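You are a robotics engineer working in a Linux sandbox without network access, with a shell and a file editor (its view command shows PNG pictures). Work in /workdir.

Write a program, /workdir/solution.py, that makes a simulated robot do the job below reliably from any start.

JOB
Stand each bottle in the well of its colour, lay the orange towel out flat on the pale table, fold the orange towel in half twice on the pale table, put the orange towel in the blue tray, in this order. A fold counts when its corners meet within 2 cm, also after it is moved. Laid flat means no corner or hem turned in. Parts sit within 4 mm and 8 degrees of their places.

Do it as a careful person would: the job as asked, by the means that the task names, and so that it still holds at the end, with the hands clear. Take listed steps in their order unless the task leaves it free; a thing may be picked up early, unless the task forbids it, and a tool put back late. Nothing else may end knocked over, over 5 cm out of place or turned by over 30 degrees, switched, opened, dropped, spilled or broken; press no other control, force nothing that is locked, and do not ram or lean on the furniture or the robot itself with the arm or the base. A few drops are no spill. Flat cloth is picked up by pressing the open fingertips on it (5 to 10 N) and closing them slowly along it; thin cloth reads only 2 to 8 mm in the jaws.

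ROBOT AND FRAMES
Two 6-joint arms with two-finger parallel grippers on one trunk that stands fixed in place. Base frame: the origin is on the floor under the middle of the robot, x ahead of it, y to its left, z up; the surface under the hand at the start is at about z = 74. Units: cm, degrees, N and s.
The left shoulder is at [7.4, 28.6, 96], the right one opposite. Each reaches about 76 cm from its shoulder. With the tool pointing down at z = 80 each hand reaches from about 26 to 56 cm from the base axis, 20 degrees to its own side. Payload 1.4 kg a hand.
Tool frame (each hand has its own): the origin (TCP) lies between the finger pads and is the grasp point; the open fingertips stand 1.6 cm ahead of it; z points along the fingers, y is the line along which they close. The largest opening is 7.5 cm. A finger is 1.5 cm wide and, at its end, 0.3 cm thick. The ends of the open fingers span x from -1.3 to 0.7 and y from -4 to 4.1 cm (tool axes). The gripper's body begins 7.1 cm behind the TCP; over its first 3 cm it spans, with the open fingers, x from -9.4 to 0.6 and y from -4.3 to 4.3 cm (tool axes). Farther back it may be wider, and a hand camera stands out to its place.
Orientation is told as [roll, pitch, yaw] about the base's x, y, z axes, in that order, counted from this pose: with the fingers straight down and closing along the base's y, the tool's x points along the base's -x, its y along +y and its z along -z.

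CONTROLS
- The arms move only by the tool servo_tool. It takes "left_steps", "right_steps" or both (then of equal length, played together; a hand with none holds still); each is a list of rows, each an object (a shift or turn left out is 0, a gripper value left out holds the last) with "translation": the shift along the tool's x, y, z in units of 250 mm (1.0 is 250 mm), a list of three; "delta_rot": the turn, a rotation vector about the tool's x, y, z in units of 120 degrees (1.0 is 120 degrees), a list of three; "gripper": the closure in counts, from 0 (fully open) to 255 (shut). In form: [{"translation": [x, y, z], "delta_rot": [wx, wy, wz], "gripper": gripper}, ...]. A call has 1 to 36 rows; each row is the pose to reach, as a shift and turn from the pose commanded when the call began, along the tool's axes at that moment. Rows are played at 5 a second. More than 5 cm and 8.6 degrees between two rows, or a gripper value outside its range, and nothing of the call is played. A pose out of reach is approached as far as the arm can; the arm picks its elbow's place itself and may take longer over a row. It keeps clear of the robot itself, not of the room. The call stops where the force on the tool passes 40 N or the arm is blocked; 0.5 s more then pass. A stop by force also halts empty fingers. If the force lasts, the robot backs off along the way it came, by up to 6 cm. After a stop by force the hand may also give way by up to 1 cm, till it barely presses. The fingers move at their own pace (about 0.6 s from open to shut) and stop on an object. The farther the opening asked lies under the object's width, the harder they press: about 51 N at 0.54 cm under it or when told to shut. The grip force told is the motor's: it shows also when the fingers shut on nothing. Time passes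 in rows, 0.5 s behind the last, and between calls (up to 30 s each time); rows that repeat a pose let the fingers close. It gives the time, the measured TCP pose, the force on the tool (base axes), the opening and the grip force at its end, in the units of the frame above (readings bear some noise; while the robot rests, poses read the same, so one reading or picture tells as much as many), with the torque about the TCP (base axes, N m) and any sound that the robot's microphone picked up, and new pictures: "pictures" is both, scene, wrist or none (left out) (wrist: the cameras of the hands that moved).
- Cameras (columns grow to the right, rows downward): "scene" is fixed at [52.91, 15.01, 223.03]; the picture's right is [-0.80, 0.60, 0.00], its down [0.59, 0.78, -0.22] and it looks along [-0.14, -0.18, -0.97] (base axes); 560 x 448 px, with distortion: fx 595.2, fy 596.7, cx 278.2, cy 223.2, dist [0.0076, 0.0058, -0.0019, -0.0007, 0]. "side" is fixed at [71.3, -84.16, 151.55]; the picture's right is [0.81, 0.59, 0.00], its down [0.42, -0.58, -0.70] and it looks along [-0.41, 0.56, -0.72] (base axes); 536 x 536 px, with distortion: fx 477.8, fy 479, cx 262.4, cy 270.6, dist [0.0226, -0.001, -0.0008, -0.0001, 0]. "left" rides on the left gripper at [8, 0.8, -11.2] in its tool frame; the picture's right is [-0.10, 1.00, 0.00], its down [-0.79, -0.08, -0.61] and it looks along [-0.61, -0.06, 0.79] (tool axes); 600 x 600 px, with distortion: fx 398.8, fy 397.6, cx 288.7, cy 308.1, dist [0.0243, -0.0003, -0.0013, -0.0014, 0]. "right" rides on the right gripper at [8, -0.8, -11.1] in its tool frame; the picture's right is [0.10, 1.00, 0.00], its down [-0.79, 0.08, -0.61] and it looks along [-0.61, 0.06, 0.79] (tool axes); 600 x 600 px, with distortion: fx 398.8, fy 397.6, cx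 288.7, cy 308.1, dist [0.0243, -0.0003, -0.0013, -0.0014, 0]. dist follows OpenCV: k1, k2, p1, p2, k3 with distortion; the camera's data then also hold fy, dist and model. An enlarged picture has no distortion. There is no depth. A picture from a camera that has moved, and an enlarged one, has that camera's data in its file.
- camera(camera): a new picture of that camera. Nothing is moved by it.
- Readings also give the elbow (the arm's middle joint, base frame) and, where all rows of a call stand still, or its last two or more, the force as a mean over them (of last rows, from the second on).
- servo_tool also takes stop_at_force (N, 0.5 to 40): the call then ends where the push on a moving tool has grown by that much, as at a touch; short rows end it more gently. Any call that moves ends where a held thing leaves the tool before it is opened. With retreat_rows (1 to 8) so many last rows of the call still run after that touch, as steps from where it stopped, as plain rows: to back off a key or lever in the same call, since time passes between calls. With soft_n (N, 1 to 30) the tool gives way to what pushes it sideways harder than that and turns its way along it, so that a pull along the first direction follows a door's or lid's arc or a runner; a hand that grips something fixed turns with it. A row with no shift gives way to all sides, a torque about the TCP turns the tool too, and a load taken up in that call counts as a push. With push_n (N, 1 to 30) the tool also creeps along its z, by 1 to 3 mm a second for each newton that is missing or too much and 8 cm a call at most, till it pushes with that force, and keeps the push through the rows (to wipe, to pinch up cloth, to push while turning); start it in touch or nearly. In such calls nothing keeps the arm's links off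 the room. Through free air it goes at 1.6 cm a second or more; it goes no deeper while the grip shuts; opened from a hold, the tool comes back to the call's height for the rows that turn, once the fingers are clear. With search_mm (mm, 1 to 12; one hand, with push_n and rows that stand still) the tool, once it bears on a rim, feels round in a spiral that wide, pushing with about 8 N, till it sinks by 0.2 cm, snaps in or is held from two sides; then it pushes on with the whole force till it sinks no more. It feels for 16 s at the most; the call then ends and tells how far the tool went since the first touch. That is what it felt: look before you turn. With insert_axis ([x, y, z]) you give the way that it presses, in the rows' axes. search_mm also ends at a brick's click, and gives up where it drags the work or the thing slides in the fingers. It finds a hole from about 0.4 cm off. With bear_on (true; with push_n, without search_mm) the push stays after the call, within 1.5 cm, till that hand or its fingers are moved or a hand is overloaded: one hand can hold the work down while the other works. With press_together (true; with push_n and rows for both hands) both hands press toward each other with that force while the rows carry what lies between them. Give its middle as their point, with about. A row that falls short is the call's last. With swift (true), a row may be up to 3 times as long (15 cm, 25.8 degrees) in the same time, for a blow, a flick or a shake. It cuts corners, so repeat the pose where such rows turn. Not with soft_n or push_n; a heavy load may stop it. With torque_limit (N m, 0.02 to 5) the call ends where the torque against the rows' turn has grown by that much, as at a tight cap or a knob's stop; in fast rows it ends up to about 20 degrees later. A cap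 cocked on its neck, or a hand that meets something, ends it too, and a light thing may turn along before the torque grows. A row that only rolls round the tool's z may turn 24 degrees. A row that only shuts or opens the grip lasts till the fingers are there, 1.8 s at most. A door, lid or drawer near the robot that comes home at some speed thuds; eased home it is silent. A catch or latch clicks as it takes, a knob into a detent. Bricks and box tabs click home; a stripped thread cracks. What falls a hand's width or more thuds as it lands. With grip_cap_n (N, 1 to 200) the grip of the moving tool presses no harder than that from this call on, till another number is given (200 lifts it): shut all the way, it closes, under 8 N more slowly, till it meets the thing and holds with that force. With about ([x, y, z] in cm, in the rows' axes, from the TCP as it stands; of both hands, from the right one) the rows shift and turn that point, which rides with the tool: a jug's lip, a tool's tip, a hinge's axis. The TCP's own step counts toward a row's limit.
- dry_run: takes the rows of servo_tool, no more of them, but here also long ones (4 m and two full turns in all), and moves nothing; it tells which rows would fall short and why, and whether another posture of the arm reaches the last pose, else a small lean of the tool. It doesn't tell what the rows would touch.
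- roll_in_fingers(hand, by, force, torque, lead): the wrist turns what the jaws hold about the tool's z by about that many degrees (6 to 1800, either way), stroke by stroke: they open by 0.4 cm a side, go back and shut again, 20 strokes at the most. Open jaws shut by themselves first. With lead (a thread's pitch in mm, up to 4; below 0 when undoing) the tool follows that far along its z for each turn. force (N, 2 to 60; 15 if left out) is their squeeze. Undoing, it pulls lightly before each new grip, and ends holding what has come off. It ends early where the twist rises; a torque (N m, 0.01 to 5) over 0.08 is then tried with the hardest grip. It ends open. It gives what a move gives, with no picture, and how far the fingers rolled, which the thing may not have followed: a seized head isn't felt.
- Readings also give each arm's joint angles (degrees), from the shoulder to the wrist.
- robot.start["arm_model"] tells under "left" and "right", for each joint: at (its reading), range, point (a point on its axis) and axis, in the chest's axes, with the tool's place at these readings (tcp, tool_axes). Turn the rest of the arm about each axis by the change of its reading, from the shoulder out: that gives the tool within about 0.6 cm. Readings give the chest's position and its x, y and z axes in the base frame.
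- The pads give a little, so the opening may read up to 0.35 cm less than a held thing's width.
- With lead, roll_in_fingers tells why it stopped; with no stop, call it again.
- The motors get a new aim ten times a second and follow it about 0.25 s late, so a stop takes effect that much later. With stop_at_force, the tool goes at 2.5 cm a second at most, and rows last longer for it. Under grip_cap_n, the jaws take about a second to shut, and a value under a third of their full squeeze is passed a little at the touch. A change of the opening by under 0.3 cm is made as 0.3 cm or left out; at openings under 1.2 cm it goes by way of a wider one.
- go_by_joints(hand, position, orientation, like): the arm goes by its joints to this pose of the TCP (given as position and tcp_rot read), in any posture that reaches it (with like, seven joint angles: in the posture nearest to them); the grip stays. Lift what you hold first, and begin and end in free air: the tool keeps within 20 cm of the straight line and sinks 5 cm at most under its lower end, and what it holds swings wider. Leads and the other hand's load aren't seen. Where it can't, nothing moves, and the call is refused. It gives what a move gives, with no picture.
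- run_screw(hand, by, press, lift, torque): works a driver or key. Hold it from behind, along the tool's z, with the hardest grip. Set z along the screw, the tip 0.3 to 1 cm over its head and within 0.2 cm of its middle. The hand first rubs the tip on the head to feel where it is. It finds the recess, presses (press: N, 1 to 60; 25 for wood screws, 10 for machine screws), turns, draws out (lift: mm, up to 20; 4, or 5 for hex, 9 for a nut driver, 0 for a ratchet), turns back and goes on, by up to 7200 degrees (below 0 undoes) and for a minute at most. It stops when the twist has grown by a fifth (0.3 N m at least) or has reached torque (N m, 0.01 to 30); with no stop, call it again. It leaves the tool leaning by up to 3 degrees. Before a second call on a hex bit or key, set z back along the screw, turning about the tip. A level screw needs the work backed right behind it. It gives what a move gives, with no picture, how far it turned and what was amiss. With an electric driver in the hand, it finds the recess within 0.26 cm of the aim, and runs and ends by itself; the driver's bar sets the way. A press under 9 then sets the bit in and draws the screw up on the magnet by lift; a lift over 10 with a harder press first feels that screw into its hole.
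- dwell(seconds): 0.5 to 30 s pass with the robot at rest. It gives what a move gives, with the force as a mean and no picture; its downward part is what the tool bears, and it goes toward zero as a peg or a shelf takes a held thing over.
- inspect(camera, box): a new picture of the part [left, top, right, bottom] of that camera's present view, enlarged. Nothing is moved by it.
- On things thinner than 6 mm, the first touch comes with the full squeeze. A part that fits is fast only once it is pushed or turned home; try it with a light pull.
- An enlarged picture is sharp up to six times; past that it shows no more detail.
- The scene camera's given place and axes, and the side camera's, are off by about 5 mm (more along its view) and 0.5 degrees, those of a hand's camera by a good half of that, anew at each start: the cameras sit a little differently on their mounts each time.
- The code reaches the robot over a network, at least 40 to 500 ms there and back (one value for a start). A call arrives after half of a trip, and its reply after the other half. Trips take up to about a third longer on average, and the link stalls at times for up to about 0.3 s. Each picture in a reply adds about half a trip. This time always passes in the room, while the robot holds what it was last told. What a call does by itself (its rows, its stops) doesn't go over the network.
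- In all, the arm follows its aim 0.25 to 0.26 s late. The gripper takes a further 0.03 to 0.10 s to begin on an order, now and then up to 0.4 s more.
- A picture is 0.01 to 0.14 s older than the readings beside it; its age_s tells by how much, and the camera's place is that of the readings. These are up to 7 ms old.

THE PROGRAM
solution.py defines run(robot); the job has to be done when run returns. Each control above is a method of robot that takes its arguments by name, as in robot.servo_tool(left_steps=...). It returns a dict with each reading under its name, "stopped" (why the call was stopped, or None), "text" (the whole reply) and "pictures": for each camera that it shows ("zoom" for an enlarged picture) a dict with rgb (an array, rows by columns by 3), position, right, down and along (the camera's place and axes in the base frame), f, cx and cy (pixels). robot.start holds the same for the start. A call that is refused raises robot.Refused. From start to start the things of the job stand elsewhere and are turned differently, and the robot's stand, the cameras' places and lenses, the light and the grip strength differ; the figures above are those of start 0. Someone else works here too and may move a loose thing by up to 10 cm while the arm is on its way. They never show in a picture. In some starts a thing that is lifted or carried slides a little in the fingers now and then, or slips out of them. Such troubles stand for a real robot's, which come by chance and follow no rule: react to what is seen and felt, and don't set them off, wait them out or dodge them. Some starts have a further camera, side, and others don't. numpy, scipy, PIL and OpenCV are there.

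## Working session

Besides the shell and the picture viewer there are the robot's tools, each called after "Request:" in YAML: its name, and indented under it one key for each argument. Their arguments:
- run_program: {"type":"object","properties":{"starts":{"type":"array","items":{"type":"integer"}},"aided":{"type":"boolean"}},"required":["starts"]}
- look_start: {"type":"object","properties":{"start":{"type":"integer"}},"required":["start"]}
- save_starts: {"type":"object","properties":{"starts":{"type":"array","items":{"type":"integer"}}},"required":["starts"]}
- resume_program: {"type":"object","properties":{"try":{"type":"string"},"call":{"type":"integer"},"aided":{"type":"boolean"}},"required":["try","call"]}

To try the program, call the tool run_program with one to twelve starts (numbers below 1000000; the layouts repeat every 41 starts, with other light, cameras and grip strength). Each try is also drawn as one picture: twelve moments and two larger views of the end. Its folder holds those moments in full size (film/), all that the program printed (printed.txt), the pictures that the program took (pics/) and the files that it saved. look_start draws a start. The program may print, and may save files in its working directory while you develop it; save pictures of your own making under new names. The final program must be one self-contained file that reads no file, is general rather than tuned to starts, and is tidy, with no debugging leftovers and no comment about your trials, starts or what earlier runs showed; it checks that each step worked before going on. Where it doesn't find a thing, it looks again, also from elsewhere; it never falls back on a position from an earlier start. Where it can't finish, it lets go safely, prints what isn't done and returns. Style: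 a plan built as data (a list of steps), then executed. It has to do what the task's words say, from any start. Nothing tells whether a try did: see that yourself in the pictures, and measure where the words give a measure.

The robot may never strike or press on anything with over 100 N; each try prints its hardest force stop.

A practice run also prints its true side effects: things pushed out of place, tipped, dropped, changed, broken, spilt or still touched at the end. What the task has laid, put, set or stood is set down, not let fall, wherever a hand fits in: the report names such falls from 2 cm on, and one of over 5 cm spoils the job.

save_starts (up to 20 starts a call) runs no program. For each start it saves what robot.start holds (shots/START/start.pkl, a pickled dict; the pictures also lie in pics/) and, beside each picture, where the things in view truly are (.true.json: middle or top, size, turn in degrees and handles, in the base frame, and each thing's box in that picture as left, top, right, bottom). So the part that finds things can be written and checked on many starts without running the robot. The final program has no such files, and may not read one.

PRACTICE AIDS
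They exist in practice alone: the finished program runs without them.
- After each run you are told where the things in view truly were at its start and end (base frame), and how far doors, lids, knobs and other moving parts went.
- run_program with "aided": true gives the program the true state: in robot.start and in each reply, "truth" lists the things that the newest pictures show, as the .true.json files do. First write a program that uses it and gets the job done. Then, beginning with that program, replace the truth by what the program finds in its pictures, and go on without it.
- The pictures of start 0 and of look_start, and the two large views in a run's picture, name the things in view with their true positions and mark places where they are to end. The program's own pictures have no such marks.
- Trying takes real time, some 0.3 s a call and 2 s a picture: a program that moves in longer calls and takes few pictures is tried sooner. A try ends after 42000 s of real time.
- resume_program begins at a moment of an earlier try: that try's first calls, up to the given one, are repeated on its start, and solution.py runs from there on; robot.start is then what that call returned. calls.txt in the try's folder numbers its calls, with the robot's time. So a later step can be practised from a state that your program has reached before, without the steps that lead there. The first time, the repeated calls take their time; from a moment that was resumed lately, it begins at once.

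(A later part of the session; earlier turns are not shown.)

```bash
cd /workdir; cat src/p8_towel.py
```

```text
# ---------------------------------------------------------------- laying the towel flat

WORK_AREA = Grid((17, -62), (70, 16), 4)
HIGH_REACH = 73.8


def survey_tray(rig, room):
    for _ in range(3):
        view = rig.look(TABLE.corners())
        with contextlib.suppress(Trouble):
            room.tray = find_tray(view, behind_arms(rig, view.table_points()))
            break
    return view


def survey_towel(rig, room, height=LAYER):
    """With the arms out of the way, find the tray and the towel's outline."""
    raise_hands(rig, room.obstacles())
    clear_view(rig, WORK_AREA.points(), room.obstacles())
    hidden = partial(behind_arms, rig)
    rough = find_towel(survey_tray(rig, room), hidden).points[::8]
    room.towel = find_towel(rig.look(np.vstack([rough + way for way in circle(3, count=8)])),
                            hidden, height)
    dbg_towel(room)  #dbg


def plan_lane(obstacles):
    """The room beside the flat towel where it fits best, and the frame of its near edge there."""
    x, y, facing = combinations((23, 25, 27), np.arange(-24, 3, 0.5), range(-16, 17, 4))
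    x += abs(facing) / 5
    hems = at_height(combinations(np.linspace(-3, 48, 35), TOWEL_WIDTH * np.r_[-0.5, 0.5]).T, 0)
    points = at_height(np.c_[x, y], BOARD_Z)[:, None] + hems @ turn_by(-facing[:, None] * UP)
    gap = np.min([box_distance(box, at_height(points, box.pose.p[2])).min(1) for box in obstacles], 0)
    best = np.argmin(np.maximum(6 - gap, 0) ** 2 + 99 * (gap < -0.4) + ((x - 23) / 2) ** 2
                     + ((y + 5) / 8) ** 2 + (facing / 8) ** 2)
    return gap[best], frame([x[best], y[best], TABLE_Z], facing[best])


def push_tray(rig, room, by):
    """Push the tray's outer wall: from within to move it aside, and from without to bring it back."""
    before, obstacles = room.tray.p, room.obstacles(but=["tray"])
    wall = -TRAY_SIZE[1] / 2 + 0.2 + 0.9 * np.sign(by)
    tips = placed(room.tray, [[0, wall + 2 * np.sign(by), 2], [0, wall - by, 2]])
    yaw, lean = combinations(bearing(room.tray.R[:, 1]) - np.r_[0, 180], range(-24, 25, 8))[..., None]
    ways = tip_pose(tips, attitude(yaw + [0, 0], lean))
    cost = (lean[:, 0] / 10) ** 2 + awkwardness(rig, "right", ways, obstacles, 7.0).max(1)
    cost += awkwardness(rig, "right", aloft(chosen(ways, np.s_[:, 0])), obstacles, 7.0)
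    dbg("push tray", by, cost.min(), yaw[cost.argmin()], lean[cost.argmin()])  #dbg
    if np.isinf(cost.min()):
        raise Trouble("the tray's wall is out of reach")
    start, end = (chosen(ways, (cost.argmin(), k)) for k in (0, 1))
    hover(rig, {"right": start}, room.obstacles(), 7.0)
    rig.go("right", start, stop_at_force=12)
    room.tray_shift += by
    rig.move({"right": [end, shifted(end, unit(start.p - end.p))]}, speed=5)
    rig.move({"right": [shifted(rig.arms["right"].aim, 4 * UP)]})
    survey_towel(rig, room)
    dbg("tray moved", (before - room.tray.p) @ room.tray.R)  #dbg
    room.tray_shift += np.clip((before - room.tray.p) @ room.tray.R[:, 1] / by - 1, -1, 0.3) * by


def spare_room(room, by=0.0):
    """The room beside the flat towel if the tray is moved aside by so much."""
    tray = slab(shifted(room.tray, -by * room.tray.R[:, 1]), TRAY_SIZE, 0.5)
    return plan_lane(room.obstacles(but=["tray"]) + [tray])[0]


def make_room(rig, room):
    """Move the tray aside as far as the towel needs, over bare table only."""
    need = next((by for by in (3, 4.5, 6, 7.5, 9) if spare_room(room, by) > 4.3), 10)
    beyond = TRAY_SIZE[1] / 2 + np.arange(3.0, need + 2)
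    rows = placed(room.tray, at_height(combinations(-beyond, range(-17, 18))[::-1].T, 0))
    clear_view(rig, rows, room.obstacles())
    view = rig.look(rows)
    taken = (sample(wooden(view), view.pixel(rows)) < 0.5) & view.shows(rows, 2) & ~behind_arms(rig, rows)
    blocked = beyond[taken.reshape(len(beyond), -1).mean(1) > 0.15] - TRAY_SIZE[1] / 2
    dbg("make room", need, taken.reshape(len(beyond), -1).mean(1))  #dbg
    by = np.min(blocked - 1.5, initial=need)
    if by < 1:
        raise Trouble("there is no bare table beside the tray")
    push_tray(rig, room, by)


def confirm_towel(rig, room, hand, point):
    """Make sure, by the camera of a hovering hand, that the towel still lies as it did at this point."""
    view, loop = rig.hand_view(hand), room.towel.points
    inward = unit(np.cross(UP, np.roll(loop, -8, 0) - np.roll(loop, 8, 0)))
    near = norm((loop - point)[:, :2]) < 9
    bare = wooden(view) & (tint(view)[..., 0] < 0.24)
    cloth = coloured(view, "orange") & (view.rgb[..., 0] > 110)
    for depth, wrong in ((2.5, bare), (-2.5, cloth)):
        probes = np.array([at_height(loop + depth * inward, z)[near] for z in (TABLE_Z, point[2])])
        seen = view.shows(probes).all(0)
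        dbg("confirm", hand, depth, seen.sum(), np.sum(sample(wrong, view.pixel(probes)).min(0) > 0.5))  #dbg
        if np.sum(sample(wrong, view.pixel(probes)).min(0) > 0.5) > 0.3 * seen.sum() + 3:
            raise Trouble("the towel is not where it was")


def take_corners(rig, room, corners, pinches, then, freedom):
    """Pinch up two corners of the towel; gives the hands' poses, and the points that they pinned."""
    cost, poses = plan_pinches(rig, pinches, room.obstacles(), freedom, then, play=3.3 * freedom)
    dbg("take corners", cost, {h: (yaw_of(p.R).round(), p.R[:, 2]) for h, p in poses.items()})  #dbg
    if np.isinf(cost):
        raise Trouble("the towel's corners are out of reach")
    hover(rig, poses, room.obstacles(), pinches["left"].opening)
    for hand, corner in zip(HANDS, corners):
        confirm_towel(rig, room, hand, at_height(corner, pinches[hand].anchor[2] + 0.8))
    pinned = pinch_cloth(rig, pinches, poses)
    dbg_hold(rig)  #dbg
    return poses, pinned


def corner_pairs(outline):
    """Pairs of a left and a right corner, the likeliest ends of a near, short edge first."""
    pairs = []
    for left, right in itertools.permutations(find_corners(outline), 2):
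        line, apart = edge_between(left.point, right.point), norm(left.point - right.point)
        facing = abs(bearing(line.R[:, 0]))
        if facing < 100 and 9 < apart < 36:
            cloth = local(line, outline.points)[:, 0]
            doubt = (np.sqrt(min(left.flaw, 16)) + np.sqrt(min(right.flaw, 16))
                     + max(facing - 30, 0) / 10 + line.p[0] / 4 + min(-cloth.min(), cloth.max()) / 3
                     + abs(apart - TOWEL_WIDTH) / (4 if apart < TOWEL_WIDTH else 2))
            pairs.append((doubt, left, right))
    return [pair[1:] for pair in sorted(pairs, key=lambda pair: pair[0])]


def open_edge(outline):
    """The left and right end of a short edge that lies open toward the robot, if there is one."""
    if area_within(outline.points) < 0.5 * TOWEL_LENGTH * TOWEL_WIDTH:
        return None
    for left, right in corner_pairs(outline):
        facing = bearing(left.point - right.point) - 90
        if (abs(norm(left.point - right.point) - TOWEL_WIDTH + 0.8) < 1.8 and abs(facing) < 45
                and all(corner.flaw < 6 and abs(wrapped(bearing(corner.inward) - facing + 45 * side)) < 20
                        for corner, side in ((left, 1), (right, -1)))):
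            return left.point, right.point
    return None


def tip_pinches(outline, tip, depth):
    """Pinches at a tip of the towel, and beside it in case it lies against something."""
    for steps in (0, 10, -10, 20, -20):
        loop = np.roll(outline.points, -norm(outline.points - tip).argmin() - steps, 0)
        inward = unit(np.cross(UP, loop[10] - loop[-10]))
        yield Pinch(loop[0] + depth * inward + 1.4 * UP, bearing(inward), 6.2, 8.0 if depth < 6.2 else 3.0)


def take_tip(rig, room, lane, hands, tips, depth=4.3):
    """Pinch up the first of these tips that is in reach; gives the hand and its yaw to the cloth."""
    for tip, hand in itertools.product(tips, hands):
        later = Pose(placed(lane, [15, 12 * HANDS[hand], 10]), lane.R @ turn("z", -18 * HANDS[hand]))
        for pinch in tip_pinches(room.towel, tip, depth + 0.5 * (room.misses % 3)):
            then = {hand: joined(later, inverted(frame(pinch.anchor, pinch.inward)))}
            # Only one way round leaves the wrist the turn that it needs to hang the towel up.
            cost, poses = plan_pinches(rig, {hand: pinch}, room.obstacles(), 12, then, [90 * HANDS[hand]])
            dbg("tip", hand, pinch.anchor, round(pinch.inward), cost)  #dbg
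            if np.isfinite(cost):
                hover(rig, poses, room.obstacles(), pinch.opening)
                room.misses += 1
                pinch_cloth(rig, {hand: pinch}, poses)
                room.misses = 0
                return hand, yaw_to_cloth(pinch, poses[hand])
    raise Trouble("no tip of the towel is in reach")


def tips_near(outline, spot, spread):
    """The outline's tips, those first that are likeliest the corner which is looked for at a spot."""
    return [corner.point for corner in sorted(find_corners(outline), key=lambda corner: (
        norm(corner.point - spot) / spread + np.sqrt(min(corner.flaw, 25))))]


# The yaw of a hand to cloth that it caught from below, and that so leaves it on its camera's side.
CAUGHT = 180
HANG_HEIGHT = 67.0


def hang(rig, room, lane, hand, yaw):
    """Let the towel hang from one hand alone, high over the lane."""
    other = opposite(hand)
    if rig.arms[other].opening < 3:
        rig.set_jaws([other], FULL_OPENING, rest=2)
    raise_hands(rig, room.obstacles(), [other])
    make_way(rig, other, room.obstacles() + [hanging_room(rig, hand)])
    over = partial(station, {hand: yaw}, Pose(lane.p * [1, 0.55, 1], lane.R), 15)
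    halfway = (rig.arms[hand].tip[2] - TABLE_Z + HANG_HEIGHT) / 2
    carry(rig, [over(halfway, 0, -110, 60, 45), over(HANG_HEIGHT, 0, -180, 40, 90)], room.obstacles(), speed=18)


def hanging_room(rig, hand):
    return Box(frame(rig.arms[hand].tip - 28 * UP, 0), 16 * UP, 9.0)


def level_poses(rig, hand, point, obstacles, places, lean, roll, dislike):
    """Nearly level poses that face a point from these places (back, down).

    dislike gives the cost of the bearing that they face.
    """
    yaw, more, twist = combinations(range(-140, 141, 10), (-20, -13, -6, 0, 6), (-30, -15, 0, 15, 30))
    R = attitude(yaw, lean + more) @ turn_by(np.outer(roll + twist, UP))
    poses = [Pose(point - back * heading(yaw) - down * UP, R) for back, down in places]
    motion = norm(inverse(hand, poses[0]) - inverse(hand, rig.arms[hand].aim))
    cost = dislike(yaw) + (more / 12) ** 2 + (twist / 25) ** 2 + (motion / 150) ** 2 + sum(
        awkwardness(rig, hand, pose, obstacles + [PLATE_BERTH, ball(shoulder(hand), 8.5)], FULL_OPENING)
        for pose in poses)
    k = cost.argmin(); dbg("level pose", hand, point, yaw[k], lean + more[k], roll + twist[k], cost[k])  #dbg
    if np.isinf(cost.min()):
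        raise Trouble("the hanging towel's end is out of reach")
    return [chosen(pose, cost.argmin()) for pose in poses]


def find_lowest(rig, room, hand):
    """The lowest point of the hanging towel, as a hand's camera sees it from two sides at its level."""
    top, obstacles = rig.arms[opposite(hand)].tip, room.obstacles()
    lowest, sights, barred = top - 49 * UP, [], []

    def tried_already(yaw):
        return sum((np.maximum(45 - abs(wrapped(yaw - bearing(way))), 0) / 12) ** 2
                   for way in barred + [ray for _, ray in sights[-1:]])

    for _ in range(6):
        pose, = level_poses(rig, hand, lowest, obstacles, [(15, -4)], 72, 0, tried_already)
        try:
            approach(rig, {hand: pose}, obstacles + [hanging_room(rig, opposite(hand))],
                     opening=FULL_OPENING, rest=1)
        except Trouble:
            dbg("BARRED", sys.exc_info()[1])  #dbg
            barred.append(pose.R[:, 2])
            continue
        sight = sight_lowest(rig.hand_view(hand))
        if not sight:
            lowest = top + 0.75 * (lowest - top)
        elif abs(sight[1][2]) > 0.22:
            lowest = lowest + 0.7 * (crossing([sight], lowest)[0] - lowest)
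        else:
            sights = sights[-1:] + [sight]
            lowest, miss = crossing(sights, lowest)
            dbg("lowest", lowest - top, miss, sight[1]); dbg("     ", *_true_towel())  #dbg
            if sights[0][1] @ sight[1] < 0.95 and miss < 1.3 and norm((lowest - top)[:2]) < 16:
                return lowest
        lowest = top + np.clip(lowest - top, [-10, -10, -55], [10, 10, -22])
    raise Trouble("the hanging towel's end cannot be made out")


def catch_lowest(rig, room, hand):
    """Take the lowest point of the hanging towel, which is always a corner.

    The hand comes with its camera up, so that its slanting fingers reach no cloth higher up.
    """
    top, obstacles = rig.arms[opposite(hand)].tip, room.obstacles()
    for attempt in range(3):
        goal = find_lowest(rig, room, hand) + (1.9 + 0.7 * attempt) * UP
        start, *way = level_poses(rig, hand, goal, obstacles, [(9, 2.5), (-0.3, 2.5), (-0.3, 0)], 80, 180,
                                  lambda yaw: heading(yaw) @ (goal - top) / 4)
        approach(rig, {hand: start}, obstacles + [hanging_room(rig, opposite(hand))])
        rig.go(hand, *way, speed=14)
        if PICS: rig.hand_view(hand)  #dbg
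        rig.set_jaws([hand], 0.0)
        for _ in range(3):
            rig.call("dwell", seconds=0.8)
            if rig.arms[hand].opening < 1:
                break
        if PICS: rig.hand_view(hand); dbg("caught", hand_span(rig), rig.arms[hand].opening, *_true_towel())  #dbg
        if hand in holding(rig):
            return
        rig.go(hand, start, opening=FULL_OPENING)
    raise Trouble(f"the {hand} hand missed the hanging towel's end")


def tip_over(rig, room, lane, yaws, high):
    """Turn the towel that hangs from the high hand end over end, with the other hand at its foot."""
    length = 0.92 * hand_span(rig)
    span = max(0.54 * length, 19)
    top, drop = HANG_HEIGHT - 5, np.sqrt(max(length ** 2 - span ** 2, 0))
    first, last = (station(yaws, shifted(lane, HANDS[hand] * (6 - span / 2) * lane.R[:, 1]), 15,
                           paired(hand, top, top - drop), span, paired(hand, -140, -60), 60,
                           paired(hand, 70, 30)) for hand in (high, opposite(high)))
    level = station(yaws, lane, 13, top - drop / 2, max(length, span), -90, 60, 30)
    if PICS: carry(rig, [first, level], room.obstacles(), speed=18); dbg_side(rig, 32)  #dbg
    if PICS: return carry(rig, [last], room.obstacles(), speed=18)  #dbg
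    carry(rig, [first, level, last], room.obstacles(), speed=18)


# Speed, rest and places (ahead, height) that lay a hanging towel away from the robot. Its free end
# has to touch down slowly and at a flat angle, or the hem gets tucked under.
LAYING_AWAY = [(12, 4, [(1.5, 45.5)]), (6, 0, [(3, 44.5), (18, 37.5)]), (15, 0, [(26, 28), (33, 17), (37, 5)])]


def take_next_tip(rig, room, lane, hands, spot):
    """Let the first of these hands go, and pinch up the tip of the towel that lies near a spot."""
< truncated lines 291-346 >
...l:
                high, yaw = low, CAUGHT
                high, yaw = trail_corner(rig, room, lane, low)
                continue
            yaws[low] = exchange_corner(rig, room, lane, yaws, low)
            span = stretch(rig, room, lane, yaws)
            if 20.5 < span < 31.5:
                return yaws, span
        except Trouble:
            dbg("MISHAP", sys.exc_info()[1])  #dbg
            mishaps += 1
            if mishaps > 2 or high not in holding(rig):
                raise
    raise Trouble("no short edge of the towel came to hand")


def shake_out(rig, room, lane, yaws, span):
    """Lay the hanging towel away from the robot, so that its free end lies open."""
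    for speed, rest, places in LAYING_AWAY:
        carry(rig, [station(yaws, lane, *place, span, 0, 60) for place in places], room.obstacles(),
              speed=speed, rest=rest)
    let_go(rig, dict.fromkeys(yaws, -lane.R[:, 0]), room.obstacles())


def hand_span(rig):
    return norm(rig.arms["left"].tip - rig.arms["right"].tip)


def lift_edge(rig, room, lane, corners):
    """Lift the towel by the corners of its near edge; gives the hands' yaws, and their span when taut."""
    line, pinches, then = edge_between(*corners), {}, {}
    for (hand, side), corner in zip(HANDS.items(), corners):
        anchor = corner + line.R @ [3.5, -2.7 * side, LAYER]
        pinches[hand] = Pinch(anchor, bearing(line.R[:, 0]) - side * SPLAY, 5.8, 1.5)
        end = Pose(placed(lane, local(line, anchor) + 3 * UP), lane.R)
        then[hand] = joined(end, inverted(Pose(anchor, line.R)))
    poses, pinned = take_corners(rig, room, corners, pinches, then, 6)
    yaws = {hand: yaw_to_cloth(pinches[hand], poses[hand]) for hand in HANDS}
    span = TOWEL_WIDTH + 0.8 - (corners[0] - pinned["left"] + pinned["right"] - corners[1]) @ line.R[:, 1]
    carry(rig, [station(yaws, line, 4, 9, span, -SPLAY, 30), station(yaws, line, 8, 28, span, -SPLAY / 2, 45)],
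          room.obstacles(), speed=16)
    return yaws, span


def draw_out(rig, room, lane, yaws, span):
    """Set the hanging towel's free end down far away, and draw the rest back to the robot."""
    over, obstacles = partial(station, yaws, lane), room.obstacles()
    reach = next(ahead for ahead in np.arange(52, 0, -0.5) if all(
        norm((placed(lane, [ahead, side * span / 2, 0]) - shoulder(hand))[:2]) < HIGH_REACH
        for hand, side in HANDS.items()))
    carry(rig, [over(26, 47, span, 0, 60), over(reach, 45.5, span, 0, 60)], obstacles, speed=16, rest=4)
    carry(rig, [over(reach - back, height, span, 0, 60) for back, height in ((0, 43.3), (3, 41.3), (7, 38.5))],
          obstacles, speed=6)
    carry(rig, [over(reach - 19, 27, span, -10, 45), over(max(reach - 30, 11), 16, span, -20, 30),
                over(6.5, 7, span, -SPLAY, 20), over(0.5, 1.6, span, -SPLAY, 15)],
          obstacles + [PLATE_BERTH._replace(rounding=3.8)], speed=11)
    dbg_hold(rig)  #dbg
    let_go(rig, {hand: -lane.R @ heading(-side * SPLAY) for hand, side in HANDS.items()},
           obstacles, (0.7, 1.8))


def flatten_towel(rig, room):
    """Hanging free opens one end of the towel, so it is laid out one way and then the other."""
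    lane, edge = plan_lane(room.obstacles())[1], room.laid != "folded" and open_edge(room.towel)
    room.tries["edge"] += 1
    if edge and room.tries["edge"] == 2:
        slide_towel(rig, room, edge_between(*edge), [0], [6],
                    [((5, aside), (5, -aside)) for aside in (11, 9)])
        survey_towel(rig, room)
        return
    if edge and room.tries["edge"] < 5:
        yaws, span = lift_edge(rig, room, lane, edge)
        lay_out = draw_out if room.laid is shake_out else shake_out
    else:
        unfolding, room.laid = room.laid == "folded", None
        yaws, span = take_short_edge(rig, room, lane, unfolding)
        lay_out = shake_out
    room.laid, room.tries["edge"] = lay_out, 0
    lay_out(rig, room, lane, yaws, span)
    dbg("LAID", lay_out.__name__)  #dbg
    survey_towel(rig, room)


def lies_flat(room):
    sharp = [corner for corner in find_corners(room.towel) if corner.flaw < 8]
    return len(sharp) == 4 and has_size(room, WHOLE_WIDTH, WHOLE_LENGTH, 1.2)


# ---------------------------------------------------------------- folding and putting away

WHOLE_LENGTH, WHOLE_WIDTH = (43.5, 46.2), (27.8, 31.6)
HALF_LENGTH, HALF_WIDTH = (20.0, 23.8), (11.5, 16.9)

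# A fold lifts so many layers, with pinches (depth, opening, tilt) that are set in from the sides.
# The hands rise to the places (ahead, height) of lift, then follow arc to where the far edge is,
# and end short of it and to its left.
Fold = namedtuple("Fold", "layers pinch insets lift arc short aside")
# The second fold leaves the inner layers too long by the way round its crease. The first one is laid
# aside by half of that, so that both pairs of corners share it.
FIRST_FOLD = Fold(1, (4.6, 6.7, 3.0), (-2.7, 2.7), [(0, 9), (-3.5, 20)],
                  [(-18, 16), (-9, 13.5), (-3, 6.5)], (0.3, 0.3), 1.0)
SECOND_FOLD = Fold(2, (4.6, 6.7, 6.5), (-2.8, 2.5), [(2, 6), (6, 8.5)],
                   [(-10, 10.5), (-5, 8.5), (-2, 4.5)], (0.2, 0.4), -0.35)
TUNE = dict(bite=2.0, high=12, aside=-0.5)


def plan_slide(rig, obstacles, now, goal, spots):
    """The cost and the hands' ways for sliding the towel by two spots on it."""
    twist = wrapped(bearing(goal.R[:, 0]) - bearing(now.R[:, 0]))
    yaw, lean, later = combinations(range(-180, 180, 15), *[range(-30, 31, 15)] * 2)[..., None]
    shares = np.linspace(0, 1, 7)
    frames = Pose(now.p + np.minimum(2 * shares[:, None], 1) * (goal.p - now.p),
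                  turn("z", shares * twist) @ now.R)
    R = attitude(yaw + shares * twist, lean + shares * (later - lean))
    ways = {hand: tip_pose(frames.p + frames.R @ at_height(spot, 2 * LAYER), R)
            for hand, spot in zip(HANDS, spots)}
    return best_pair(ways, {
        hand: (np.hypot(lean, later)[:, 0] / 30) ** 2
        + awkwardness(rig, hand, way, obstacles, 6.0).max(1)
        + awkwardness(rig, hand, aloft(chosen(way, np.s_[:, 0])), obstacles, 6.0)
        for hand, way in ways.items()})


def slide_towel(rig, room, now, twists, places, holds):
    """Press open fingers on the towel and slide it, with the first of these choices that will do."""
    obstacles = room.obstacles()
    lane = plan_lane(obstacles)[1]
    for twist, ahead, spots in itertools.product(twists, places, holds):
        goal = Pose(placed(lane, [ahead, 0, 0]), lane.R @ turn("z", twist))
        cost, ways = plan_slide(rig, obstacles, now, goal, spots)
        dbg("slide", spots, twist, cost, {h: (yaw_of(w.R)[[0, -1]], w.R[[0, -1], 2, 0]) for h, w in ways.items()})  #dbg
        if np.isfinite(cost):
            break
    else:
        raise Trouble("the towel cannot be slid from where it lies")
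    hover(rig, {hand: chosen(way, 0) for hand, way in ways.items()}, obstacles, 6.0)
    rig.travel({hand: [chosen(way, 0)] for hand, way in ways.items()}, speed=8, loaded=True)
    rig.travel({hand: [chosen(way, k) for k in (0, 0, 0, *range(len(way.p)))]
                for hand, way in ways.items()}, speed=5, push_n=2)
    rig.move({hand: [shifted(arm.aim, 2.5 * UP)] for hand, arm in rig.arms.items()})


def turn_towel(rig, room):
    """Slide the halved towel round, so that its hems lie to the right."""
    sheet = fit_sheet(room.towel)
    facing = bearing(sheet.pose.R[:, 0]) - 90 * (sheet.sides[0] < sheet.sides[1])
    slide_towel(rig, room, frame(sheet.pose.p, facing), (-92, -80), (18.5, 15.5),
                [((-7.5, aside), (7.5, -aside)) for aside in (10.5, 7.5)])
    survey_towel(rig, room, 2 * LAYER)


def edge_pinches(fold, corners):
    """The pinches at the towel's near corners, and the motion that takes each to the fold's end."""
    near, (depth, opening, tilt), pinches, then = edge_between(*corners[:2]), fold.pinch, {}, {}
    for hand, corner, inset, pitch in zip(HANDS, corners, fold.insets, (20, 0)):
        anchor = corner + near.R @ [depth, inset, fold.layers * LAYER]
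        pinches[hand] = Pinch(anchor, bearing(near.R[:, 0]), opening, tilt)
        end = Pose(anchor + near.R @ [51.5 - near.p[0] - depth, 0, 2], near.R @ turn("y", -pitch))
        then[hand] = joined(end, inverted(Pose(anchor, near.R)))
    return pinches, then


def fold_over(rig, room, fold):
    """Lay the towel's near edge on its far one.

    The hands turn about the line between them only, or the edge would go slack and ruck up.
    """
    sheet, obstacles, height = fit_sheet(room.towel), room.obstacles(), fold.layers * LAYER
    near, width = edge_between(*sheet.corners[:2]), max(sheet.sides[0], sheet.sides[2] - 0.5)
    pinches, then = edge_pinches(fold, sheet.corners)
    poses, pinned = take_corners(rig, room, sheet.corners, pinches, then, 1.5)
    dbg("layers", [a.opening for a in rig.arms.values()], [(pinned[h] - c) @ near.R for h, c in zip(HANDS, sheet.corners)])  #dbg
    if min(arm.opening for arm in rig.arms.values()) < 0.42 * (fold.layers - 1):
        raise Trouble("a layer of the towel was left behind")
    held, span = edge_between(*pinned.values()), norm(pinned["left"] - pinned["right"]) + 0.3
    room.laid = "folded"

    def arc(line, places):
        return [({hand: Pose(placed(line, [ahead, side * span / 2, rise]), line.R @ held.R.T @ poses[hand].R)
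                  for hand, side in HANDS.items()}, 5) for ahead, rise in places]

    carry(rig, arc(held, fold.lift), obstacles, 0.03, speed=12)
    view = rig.look(placed(near, rectangle(30, 38) + [26, 0, 0]))
    far = find_far_edge(find_towel(view, partial(behind_arms, rig), height), near, sheet.sides[2] + 0.3)
    dbg("far edge", far.p, local(edge_between(*sheet.corners[[3, 2]]), far.p), bearing(far.R[:, 0]) - bearing(sheet.corners[3] - sheet.corners[2]) + 90)  #dbg
    dbg_side(rig, 18)  #dbg
    end = edge_between(*(
        placed(far, (pinned[hand] - corner) @ near.R * [-1, 1, 0] + [-short, side * width / 2 + fold.aside, 0])
        for (hand, side), corner, short in zip(HANDS.items(), sheet.corners, fold.short)))
    carry(rig, arc(end, fold.arc), obstacles, 0.03, speed=10)
    carry(rig, arc(end, [(0, 0.8 + 2 * height)]), obstacles, 0.03, speed=5)
    dbg_hold(rig, True)  #dbg
    let_go(rig, dict.fromkeys(HANDS, far.R[:, 0]), obstacles, (2.2, 3.3))
    room.packet_facing = 0.0
    survey_towel(rig, room, 2 * height)


def halve_towel(rig, room):
    """Fold the flat towel, or first slide it away from the robot if the hands need the room."""
    sheet = fit_sheet(room.towel)
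    if sheet.corners[:2, 0].min() > 23.8:
        fold_over(rig, room, FIRST_FOLD)
    else:
        slide_towel(rig, room, sheet.pose, [0], [24.7],
                    [((ahead, 10), (ahead, -10)) for ahead in (7, 4, 1)])
        survey_towel(rig, room)


def quarter_towel(rig, room):
    fold_over(rig, room, SECOND_FOLD)


def has_size(room, across, ahead, ragged=2.4):
    """Whether the towel is a neat rectangle whose sides are within these bounds."""
    sheet = fit_sheet(room.towel)
    least, most = np.transpose(2 * [across, ahead])
    return sheet.ragged < ragged and np.all((least < sheet.sides) & (sheet.sides < most))


def is_turned(room):
    return has_size(room, HALF_LENGTH, WHOLE_WIDTH)


def is_halved(room):
    return has_size(room, WHOLE_WIDTH, HALF_LENGTH) or is_turned(room)


def is_quartered(room, ragged=2.4):
    return has_size(room, HALF_LENGTH, HALF_WIDTH, ragged) or has_size(room, HALF_WIDTH, HALF_LENGTH, ragged)


def is_stowed(room):
    inside = np.all(abs(local(room.tray, room.towel.points))[:, :2] < TRAY_SIZE[:2] / 2)
    return inside and is_quartered(room, 4)


def tray_walls(tray):
    length, width, height = TRAY_SIZE
    return [slab(shifted(tray, tray.R @ [x * length / 2, y * width / 2, 0]),
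                 np.array([abs(y) * length, abs(x) * width, height]) + 0.2)
            for x, y in ((1, 0), (-1, 0), (0, 1), (0, -1))]


def take_spine(rig, room, spine):
    """Nip the folded towel's second crease like a book's spine; gives the hand's yaw to it.

    A deeper bite would take in more of the upper half than of the lower, and drag it askew.
    """
    hand, obstacles, widths = "right", room.obstacles(), np.r_[np.arange(6.5, 1.2, -0.5), 0]
    pinch = Pinch(placed(spine, [TUNE["bite"], TUNE["aside"], 5.8]), bearing(spine.R[:, 0]), widths[0], 56.0)
    later = Pose(spine.p + [0, -15, 5], turn("yz", [pinch.tilt, 60]))
    cost, poses = plan_pinches(rig, {hand: pinch}, obstacles, 4, {hand: joined(later, inverted(spine))})
    dbg("spine", cost, yaw_of(poses[hand].R), poses[hand].R[:, 2])  #dbg
    if np.isinf(cost):
        raise Trouble("the folded towel is out of reach")
    hover(rig, poses, obstacles, pinch.opening)
    confirm_towel(rig, room, hand, spine.p + 3.5 * UP)
    descend(rig, hand, poses[hand], 0.2)
    aim = rig.arms[hand].aim
    rig.move({hand: [closed_to(pinch, aim, max(width, 1)) for width in widths]}, opening=widths)
    check_hold(rig, [hand])
    dbg_hold(rig)  #dbg
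    return yaw_to_cloth(pinch, aim)


def put_in_tray(rig, room):
    """Tow the folded towel over the tray's rim by its spine: hanging free would fan out its corners."""
    corners = fit_sheet(room.towel).corners
    spine = max((edge_between(corners[k - 1], corners[k]) for k in range(4)),
                key=lambda edge: edge.R[:, 0] @ heading(room.packet_facing))
    yaw = take_spine(rig, room, spine)
    middle = Pose(placed(spine, [7.3, 0, 0]), spine.R)

    def towed(line, ahead, height, tilt):
        R = line.R @ attitude(yaw, 0, -np.sign(yaw) * tilt)
        return {"right": Pose(placed(line, [ahead - 5.8, TUNE["aside"], height]), R)}, 12

    for _ in range(3):
        tray = room.tray
        goal = frame(tray.p, 90 + 0.65 * bearing(tray.R[:, 0]))
        way, twist = placed(goal, [25, 0, 0]) - middle.p, turn_vector(goal.R @ middle.R.T)
        # The towel is pulled as early in its turn as can be, and pushed as late.
        frames = [Pose(middle.p + np.minimum(share * way, share ** 2 * way),
                       turn_by(share * twist) @ middle.R) for share in np.linspace(0, 1, 5)]
        room.packet_facing, middle = 60, frames[-1]
        carry(rig, [towed(line, 0, 2.6, 20) for line in frames], room.obstacles(), speed=5)
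        survey_tray(rig, room)
        if norm(room.tray.p - tray.p) < 2:
            break
    obstacles, room.packet_facing = room.obstacles(but=["tray"]) + tray_walls(room.tray), 90
    high = TUNE["high"]
    carry(rig, [towed(goal, 21.3, high, 10)], obstacles, speed=7); dbg_side(rig, 18)  #dbg
    carry(rig, [towed(goal, 15, high + 0.5, 6)], obstacles, speed=7); dbg_side(rig, 18)  #dbg
    carry(rig, [towed(goal, 7.5, high, 6)], obstacles, speed=7)
    dbg_side(rig, 18)  #dbg
    carry(rig, [towed(goal, *place) for place in ((4, 0.6 * high, 6), (0, 2.6, 10))], obstacles, speed=7)
    dbg_side(rig, 18)  #dbg
    rig.set_jaws(["right"], [1.5, 2.5, 3.5, 4.5])
    survey_towel(rig, room, 4 * LAYER)
```

```bash
cd /workdir; sed -n 288,350p src/p8_towel.py; cat src/p9_job.py src/dbg.py src/all.py src/var.py src/tv.py
```

```text
def take_next_tip(rig, room, lane, hands, spot):
    """Let the first of these hands go, and pinch up the tip of the towel that lies near a spot."""
    let_go(rig, {hands[0]: lane.R[:, 0]}, room.obstacles())
    clear_view(rig, spot + circle(12), room.obstacles(), hands)
    room.towel = find_towel(rig.look_around(spot, 26), partial(behind_arms, rig))
    dbg_side(rig)  #dbg
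    tips = [tip for tip in tips_near(room.towel, spot, 2.5) if norm(tip - spot) < 15]
    return take_tip(rig, room, lane, hands, tips[:2])


def trail_corner(rig, room, lane, hand):
    """Trail a caught corner out and pinch it from the table, so that the towel hangs open from it."""
    hang(rig, room, lane, hand, CAUGHT)
    carry(rig, [station({hand: CAUGHT}, lane, ahead, height, 12, -150, 60, lean) for ahead, height, lean
                in ((9, 42, 45), (8, 19, 40), (19, 12, 35), (30, 3, 25))], room.obstacles(), speed=17)
    spot = at_height(rig.arms[hand].tip, TABLE_Z) + 2 * lane.R[:, 0]
    return take_next_tip(rig, room, lane, [hand, opposite(hand)], spot)


def exchange_corner(rig, room, lane, yaws, hand):
    """Lay a hand's end of the diagonal away, and take the corner beside the other end; gives its yaw."""
    pair = partial(paired, hand)
    for speed, rest, places in LAYING_AWAY:
        carry(rig, [station(yaws, lane, pair(ahead, 9), pair(height + 1, 9), 24, pair(-130, -50), 60, pair(45, 0))
                    for ahead, height in places], room.obstacles(), speed=speed, rest=rest)
    return take_next_tip(rig, room, lane, [hand], placed(lane, [8, 12 * HANDS[hand], 0]))[1]


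def stretch(rig, room, lane, yaws):
    """Lift the towel and draw it taut between the hands; gives the span for that."""
    over, slack = partial(station, yaws, lane, 12), max(0.85 * hand_span(rig), 17)
    carry(rig, [over(24, slack, -SPLAY, 60), over(42, slack, -10, 60)], room.obstacles())
    carry(rig, [over(42, 52, -35, 60)], room.obstacles(), stop_at_force=7)
    dbg("span", slack, hand_span(rig) - 0.7)  #dbg
    dbg_side(rig, 32)  #dbg
    return hand_span(rig) - 0.7


def take_short_edge(rig, room, lane, unfolding):
    """Go from corner to corner of the crumpled towel, up to a short edge; gives the yaws and span.

    The hand that came second leads the next time, since its side of the towel hangs out best.
    """
    spot = placed(lane, [5, 12 * HANDS[room.lead], 0])
    tips = tips_near(room.towel, spot, 9) + list(room.towel.points[::30])
    # With both fingertips on the cloth, a pinch takes the top layer alone and so undoes folds.
    high, yaw = take_tip(rig, room, lane, [room.lead, opposite(room.lead)], tips, 7.2 if unfolding else 4.3)
    mishaps = 0
    for _ in range(7):
        low = room.lead = opposite(high)
        dbg_cap()  #dbg
        yaws = {high: yaw, low: CAUGHT}
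        try:
            hang(rig, room, lane, high, yaw)
            catch_lowest(rig, room, low)
            diagonal = hand_span(rig) > 43.5
            tip_over(rig, room, lane, yaws, high)
            if not diagonal:
                high, yaw = low, CAUGHT
                high, yaw = trail_corner(rig, room, lane, low)
                continue
            yaws[low] = exchange_corner(rig, room, lane, yaws, low)
# ---------------------------------------------------------------- the job

# act makes one attempt and looks at its outcome, done judges that outcome, recover makes ready for
# another attempt after a mishap, and needs is the step whose outcome this one builds on.
Step = namedtuple("Step", "name act done recover attempts needs")


def recover_bottles(rig, room):
    if not holds_bottle(rig, room):
        room.held = None
        rig.set_jaws(HANDS, 3.9, grip_cap_n=200)
    survey_bench(rig, room)
    if room.held:
        park_bottle(rig, room)


def recover_towel(rig, room):
    """Lay down whatever cloth the hands still hold, and look at it afresh."""
    hands = holding(rig)
    if hands:
        lane, arms = plan_lane(room.obstacles())[1], rig.arms
        tips = np.array([arms[hand].tip for hand in hands])
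        for hand in set(HANDS) - set(hands):
            rig.set_jaws([hand], 5.0)
            raise_hands(rig, room.obstacles(), [hand])
        drop = tips[:, 2].max() - TABLE_Z - 3.5
        with contextlib.suppress(Trouble):
            if drop > 20 and len(hands) == 1:
                make_way(rig, opposite(hands[0]), room.obstacles())
            way = placed(lane, [30, 0, 0]) - tips.mean(0) if drop > 20 else 0
            carry(rig, [({hand: Pose(at_height(tip + way * along, tip[2] - drop * down), arms[hand].aim.R)
                          for hand, tip in zip(hands, tips)}, 40) for along, down in ((0.7, 0.3), (1, 1))],
                  room.obstacles(but=["tray"]), speed=12)
    rig.set_jaws(HANDS, 5.0)
    survey_towel(rig, room)


def build_plan():
    """The steps of the job, in their order."""
    ready = Step("calibrate the arms and the cameras", calibrate, lambda room: room.calibrated,
                 lambda rig, room: raise_hands(rig, []), 3, None)
    bench = Step("find the bottles' holder", survey_bench, lambda room: room.holder,
                 recover_bottles, 3, ready)
    bottles = Step("stand each bottle in its well", seat_next_bottle, all_seated,
                   recover_bottles, 30, bench)
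    found = Step("find the towel and the tray", survey_towel, lambda room: room.towel and room.tray,
                 recover_towel, 3, bottles)
    roomy = Step("make room for the towel", make_room, lambda room: room.tray and spare_room(room) > 3.6,
                 recover_towel, 2, found)
    flat = Step("lay the towel out flat", flatten_towel, lies_flat, recover_towel, 30, found)
    halved = Step("fold the towel in half", halve_towel, is_halved, recover_towel, 16, flat)
    turned = Step("turn the halved towel", turn_towel, is_turned, recover_towel, 10, halved)
    quartered = Step("fold the towel in half again", quarter_towel, is_quartered, recover_towel, 8, turned)
    stowed = Step("put the towel in the tray", put_in_tray, is_stowed, recover_towel, 8, quartered)
    tidy = Step("put the tray back", lambda rig, room: push_tray(rig, room, -room.tray_shift),
                lambda room: abs(room.tray_shift) < 2, recover_towel, 3, None)
    return [ready, bench, bottles, found, roomy, flat, halved, turned, quartered, stowed, tidy]


def carry_out(rig, room, step):
    """Attempt a step until it is done, making good the steps that it builds on if need be."""
    while not step.done(room):
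        if room.tries[step.name] >= step.attempts or step.needs and not carry_out(rig, room, step.needs):
            return False
        room.tries[step.name] += 1
        dbg("STEP", step.name, room.tries[step.name]); dbg_cap(60 if "flat" in step.name else 200)  #dbg
        for action in (step.act, step.recover, step.recover, step.recover):
            try:
                action(rig, room)
                break
            except Trouble as trouble:
                print(f"{step.name}: {trouble}")
                dbg("TROUBLE", trouble)  #dbg
    return True


def run(robot):
    rig, room, undone = Rig(robot), Room(), []
    for step in build_plan():
        if step.needs in undone or not carry_out(rig, room, step):
            undone.append(step)
    print("Not done: " + "; ".join(step.name for step in undone) if undone else "The job is done.")


# ---- development only
import pickle, traceback, sys, time
np.set_printoptions(precision=2, suppress=True, linewidth=220)
_LOG = open('log.txt', 'w', buffering=1)
_S = dict(n=0, t=0, truth={}, views=0, last=None)
def _f(x): return round(float(x), 2) if isinstance(x, (float, np.floating)) else x
def dbg(*a): print('[%d %.0fs]' % (_S['n'], _S['t']), *map(_f, a), file=_LOG)
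def dbg_move(rig, hand, goal, reply, options):
    arm = rig.arms[hand]
    dbg('   mv', hand[0], 'tip', arm.tip, 'err', arm.read.p - goal.p, norm(turn_vector(goal.R.T @ arm.read.R)), 'F', arm.force, 'w', arm.opening, options or '', reply['stopped'] or '',
        [l for l in reply['text'].split('\n') if not l.startswith(('left_', 'right_', 'chest', 'time', 'left joints', 'right joints', 'stopped in'))] or '')
def dbg_view(rig, view, name):
    _S['views'] += 1
    view.id = _S['n']
    with open('views.pkl', 'ab') as f:
        pickle.dump(dict(n=_S['n'], name=name, jpg=cv2.imencode('.jpg', view.rgb, [1, 97, cv2.IMWRITE_JPEG_SAMPLING_FACTOR, cv2.IMWRITE_JPEG_SAMPLING_FACTOR_444])[1], K=view.K, pose=tuple(view.pose), balance=view.balance, truth=dict(_S['truth']),
                         tools={h: tuple(a.pose) for h, a in rig.arms.items()}, openings={h: a.opening for h, a in rig.arms.items()}), f)
def dbg_img(name, rgb): cv2.imwrite('d%03d_%s.jpg' % (_S['n'], name), np.ascontiguousarray(rgb[..., ::-1]))
def truth(name): return _S['truth'].get(name)
def _take_truth(reply):
    for t in reply.get('truth') or []: _S['truth'][t['name']] = t
_call = Rig.call
def _logged(self, control, **k):
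    _S['n'] += 1
    reply = _call(self, control, **k)
    _S['t'] = reply.get('time', _S['t']); _S['last'] = reply
    _take_truth(reply)
    return reply
Rig.call = _logged
def save_cal(rig):
    pickle.dump(dict(errors={h: a.errors for h, a in rig.arms.items()}, scene=tuple(rig.scene.pose), balance=rig.balance), open('cal.pkl', 'wb'))
def dbg_bottle(view, mask, pose, room):
    im = view.rgb.copy(); im[morph(mask, cv2.MORPH_GRADIENT, 1) & mask] = (0, 255, 255)
    cv2.polylines(im, [cv2.convexHull(np.round(view.pixel(placed(pose, BOTTLE))).astype(np.int32))], True, (255, 0, 255), 1)
    for w in WELLS: cv2.polylines(im, [np.round(np.clip(view.pixel(placed(room.holder.pose, w + circle(2.125))), -9000, 9000)).astype(np.int32)], True, (0, 0, 0), 1)
    dbg_img('b', im)

def _true_towel():
    t = truth('orange towel')
    if not t: return ''
    c = np.array(t['own_corners'])
    return ('TRUE', c.ravel(), 'top', t['top_z'], 'open', t['lies_open'], 'gaps03,12,01,23', np.array([norm((c[a] - c[b])[:2]) for a, b in ((0, 3), (1, 2), (0, 1), (2, 3))]))
def dbg_towel(room):
    s = fit_sheet(room.towel)
    dbg('TOWEL area', area_within(room.towel.points), 'at', s.pose.p[:2], bearing(s.pose.R[:, 0]), 'sides', s.sides, 'ragged', s.ragged, 'flaws', [round(c.flaw, 1).item() for c in find_corners(room.towel)])
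    dbg('     ', *_true_towel())
PICS = False
def dbg_side(rig, r=24):
    if not PICS or _S.get('side') is False: return
    try:
        if 'side' not in _S: _S['side'] = rig.call('camera', camera='side')['pictures']['side']
        p = np.mean([rig.arms[h].tip for h in holding(rig) or HANDS], axis=0); p[2] = (p[2] + 74) / 2
        v = View.of(_S['side']); px = v.pixel(p + circle(r)); c = px.mean(0); s = max(np.ptp(px, axis=0).max() / 2, 45)
        c = np.clip(c, s, np.array(v.rgb.shape[1::-1]) - s)
        dbg_img('side', rig.call('inspect', camera='side', box=[int(c[0] - s), int(c[1] - s), int(c[0] + s), int(c[1] + s)])['pictures']['zoom']['rgb'])
        dbg('     ', *_true_towel())
    except Trouble: _S['side'] = False
def dbg_hold(rig, side=False):
    if not PICS: return
    for h in holding(rig): rig.hand_view(h)
    if side: dbg_side(rig, 18)
    else: dbg('     ', *_true_towel())
CAP = 900
class Capped(Exception): pass
def dbg_cap(more=0):
    if _S['t'] > CAP + more: raise Capped
_run, _calibrate = run, calibrate
def calibrate(rig, room): _calibrate(rig, room); save_cal(rig)
def run(robot):
    _take_truth(robot.start)
    try: _run(robot)
    except Capped: print('capped')
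def dbg_lowest(view, mask, ray):
    im = view.rgb.copy(); im[morph(mask, cv2.MORPH_GRADIENT, 1) & mask] = (0, 255, 255)
    cv2.circle(im, tuple(int(v) for v in view.pixel(view.pose.p + 20 * ray)), 9, (255, 0, 255), 2)
    dbg_img('low', im[::-1, ::-1])
CAP=800

VAR={(26.2, 7.4, 99.5): {'ease': [(60, 1.5, 0)]}, (26.9, 4.8, 100.1): {'ease': [(60, 1.5, 0)]}, (29.1, 41.7, 97.2): {'ease': [(60, 1.5, 0)]}, (28.4, 42.8, 101.0): {'ease': [(60, 1.5, 0)]}, (27.2, 3.2, 97.4): {'ease': [(60, 2.0, 2.5)]}, (27.4, 0.1, 97.3): {'ease': [(60, 2.0, 2.5)]}, (28.9, 42.1, 97.3): {'ease': [(60, 2.0, 2.5)]}, (25.4, 47.2, 97.5): {'ease': [(60, 2.0, 2.5)]}, (28.7, 42.7, 97.2): {'ease': [(56, 4, 2.5)]}, (28.6, 42.4, 97.2): {'ease': [(56, 4, 2.5)]}, (28.4, 42.7, 97.2): {'ease': [(56, 4, 2.5)]}, (31.1, 12.1, 97.4): {'ease': [(56, 4, 2.5)]}}
_run3=run
def run(robot):
    TUNE.update(min(VAR.items(),key=lambda kv:norm(np.array(kv[0])-robot.start['left_position']))[1]);dbg('VARIANT',TUNE)
    _run3(robot)
PICS=True;CAP=300
def all_seated(room): return True
```

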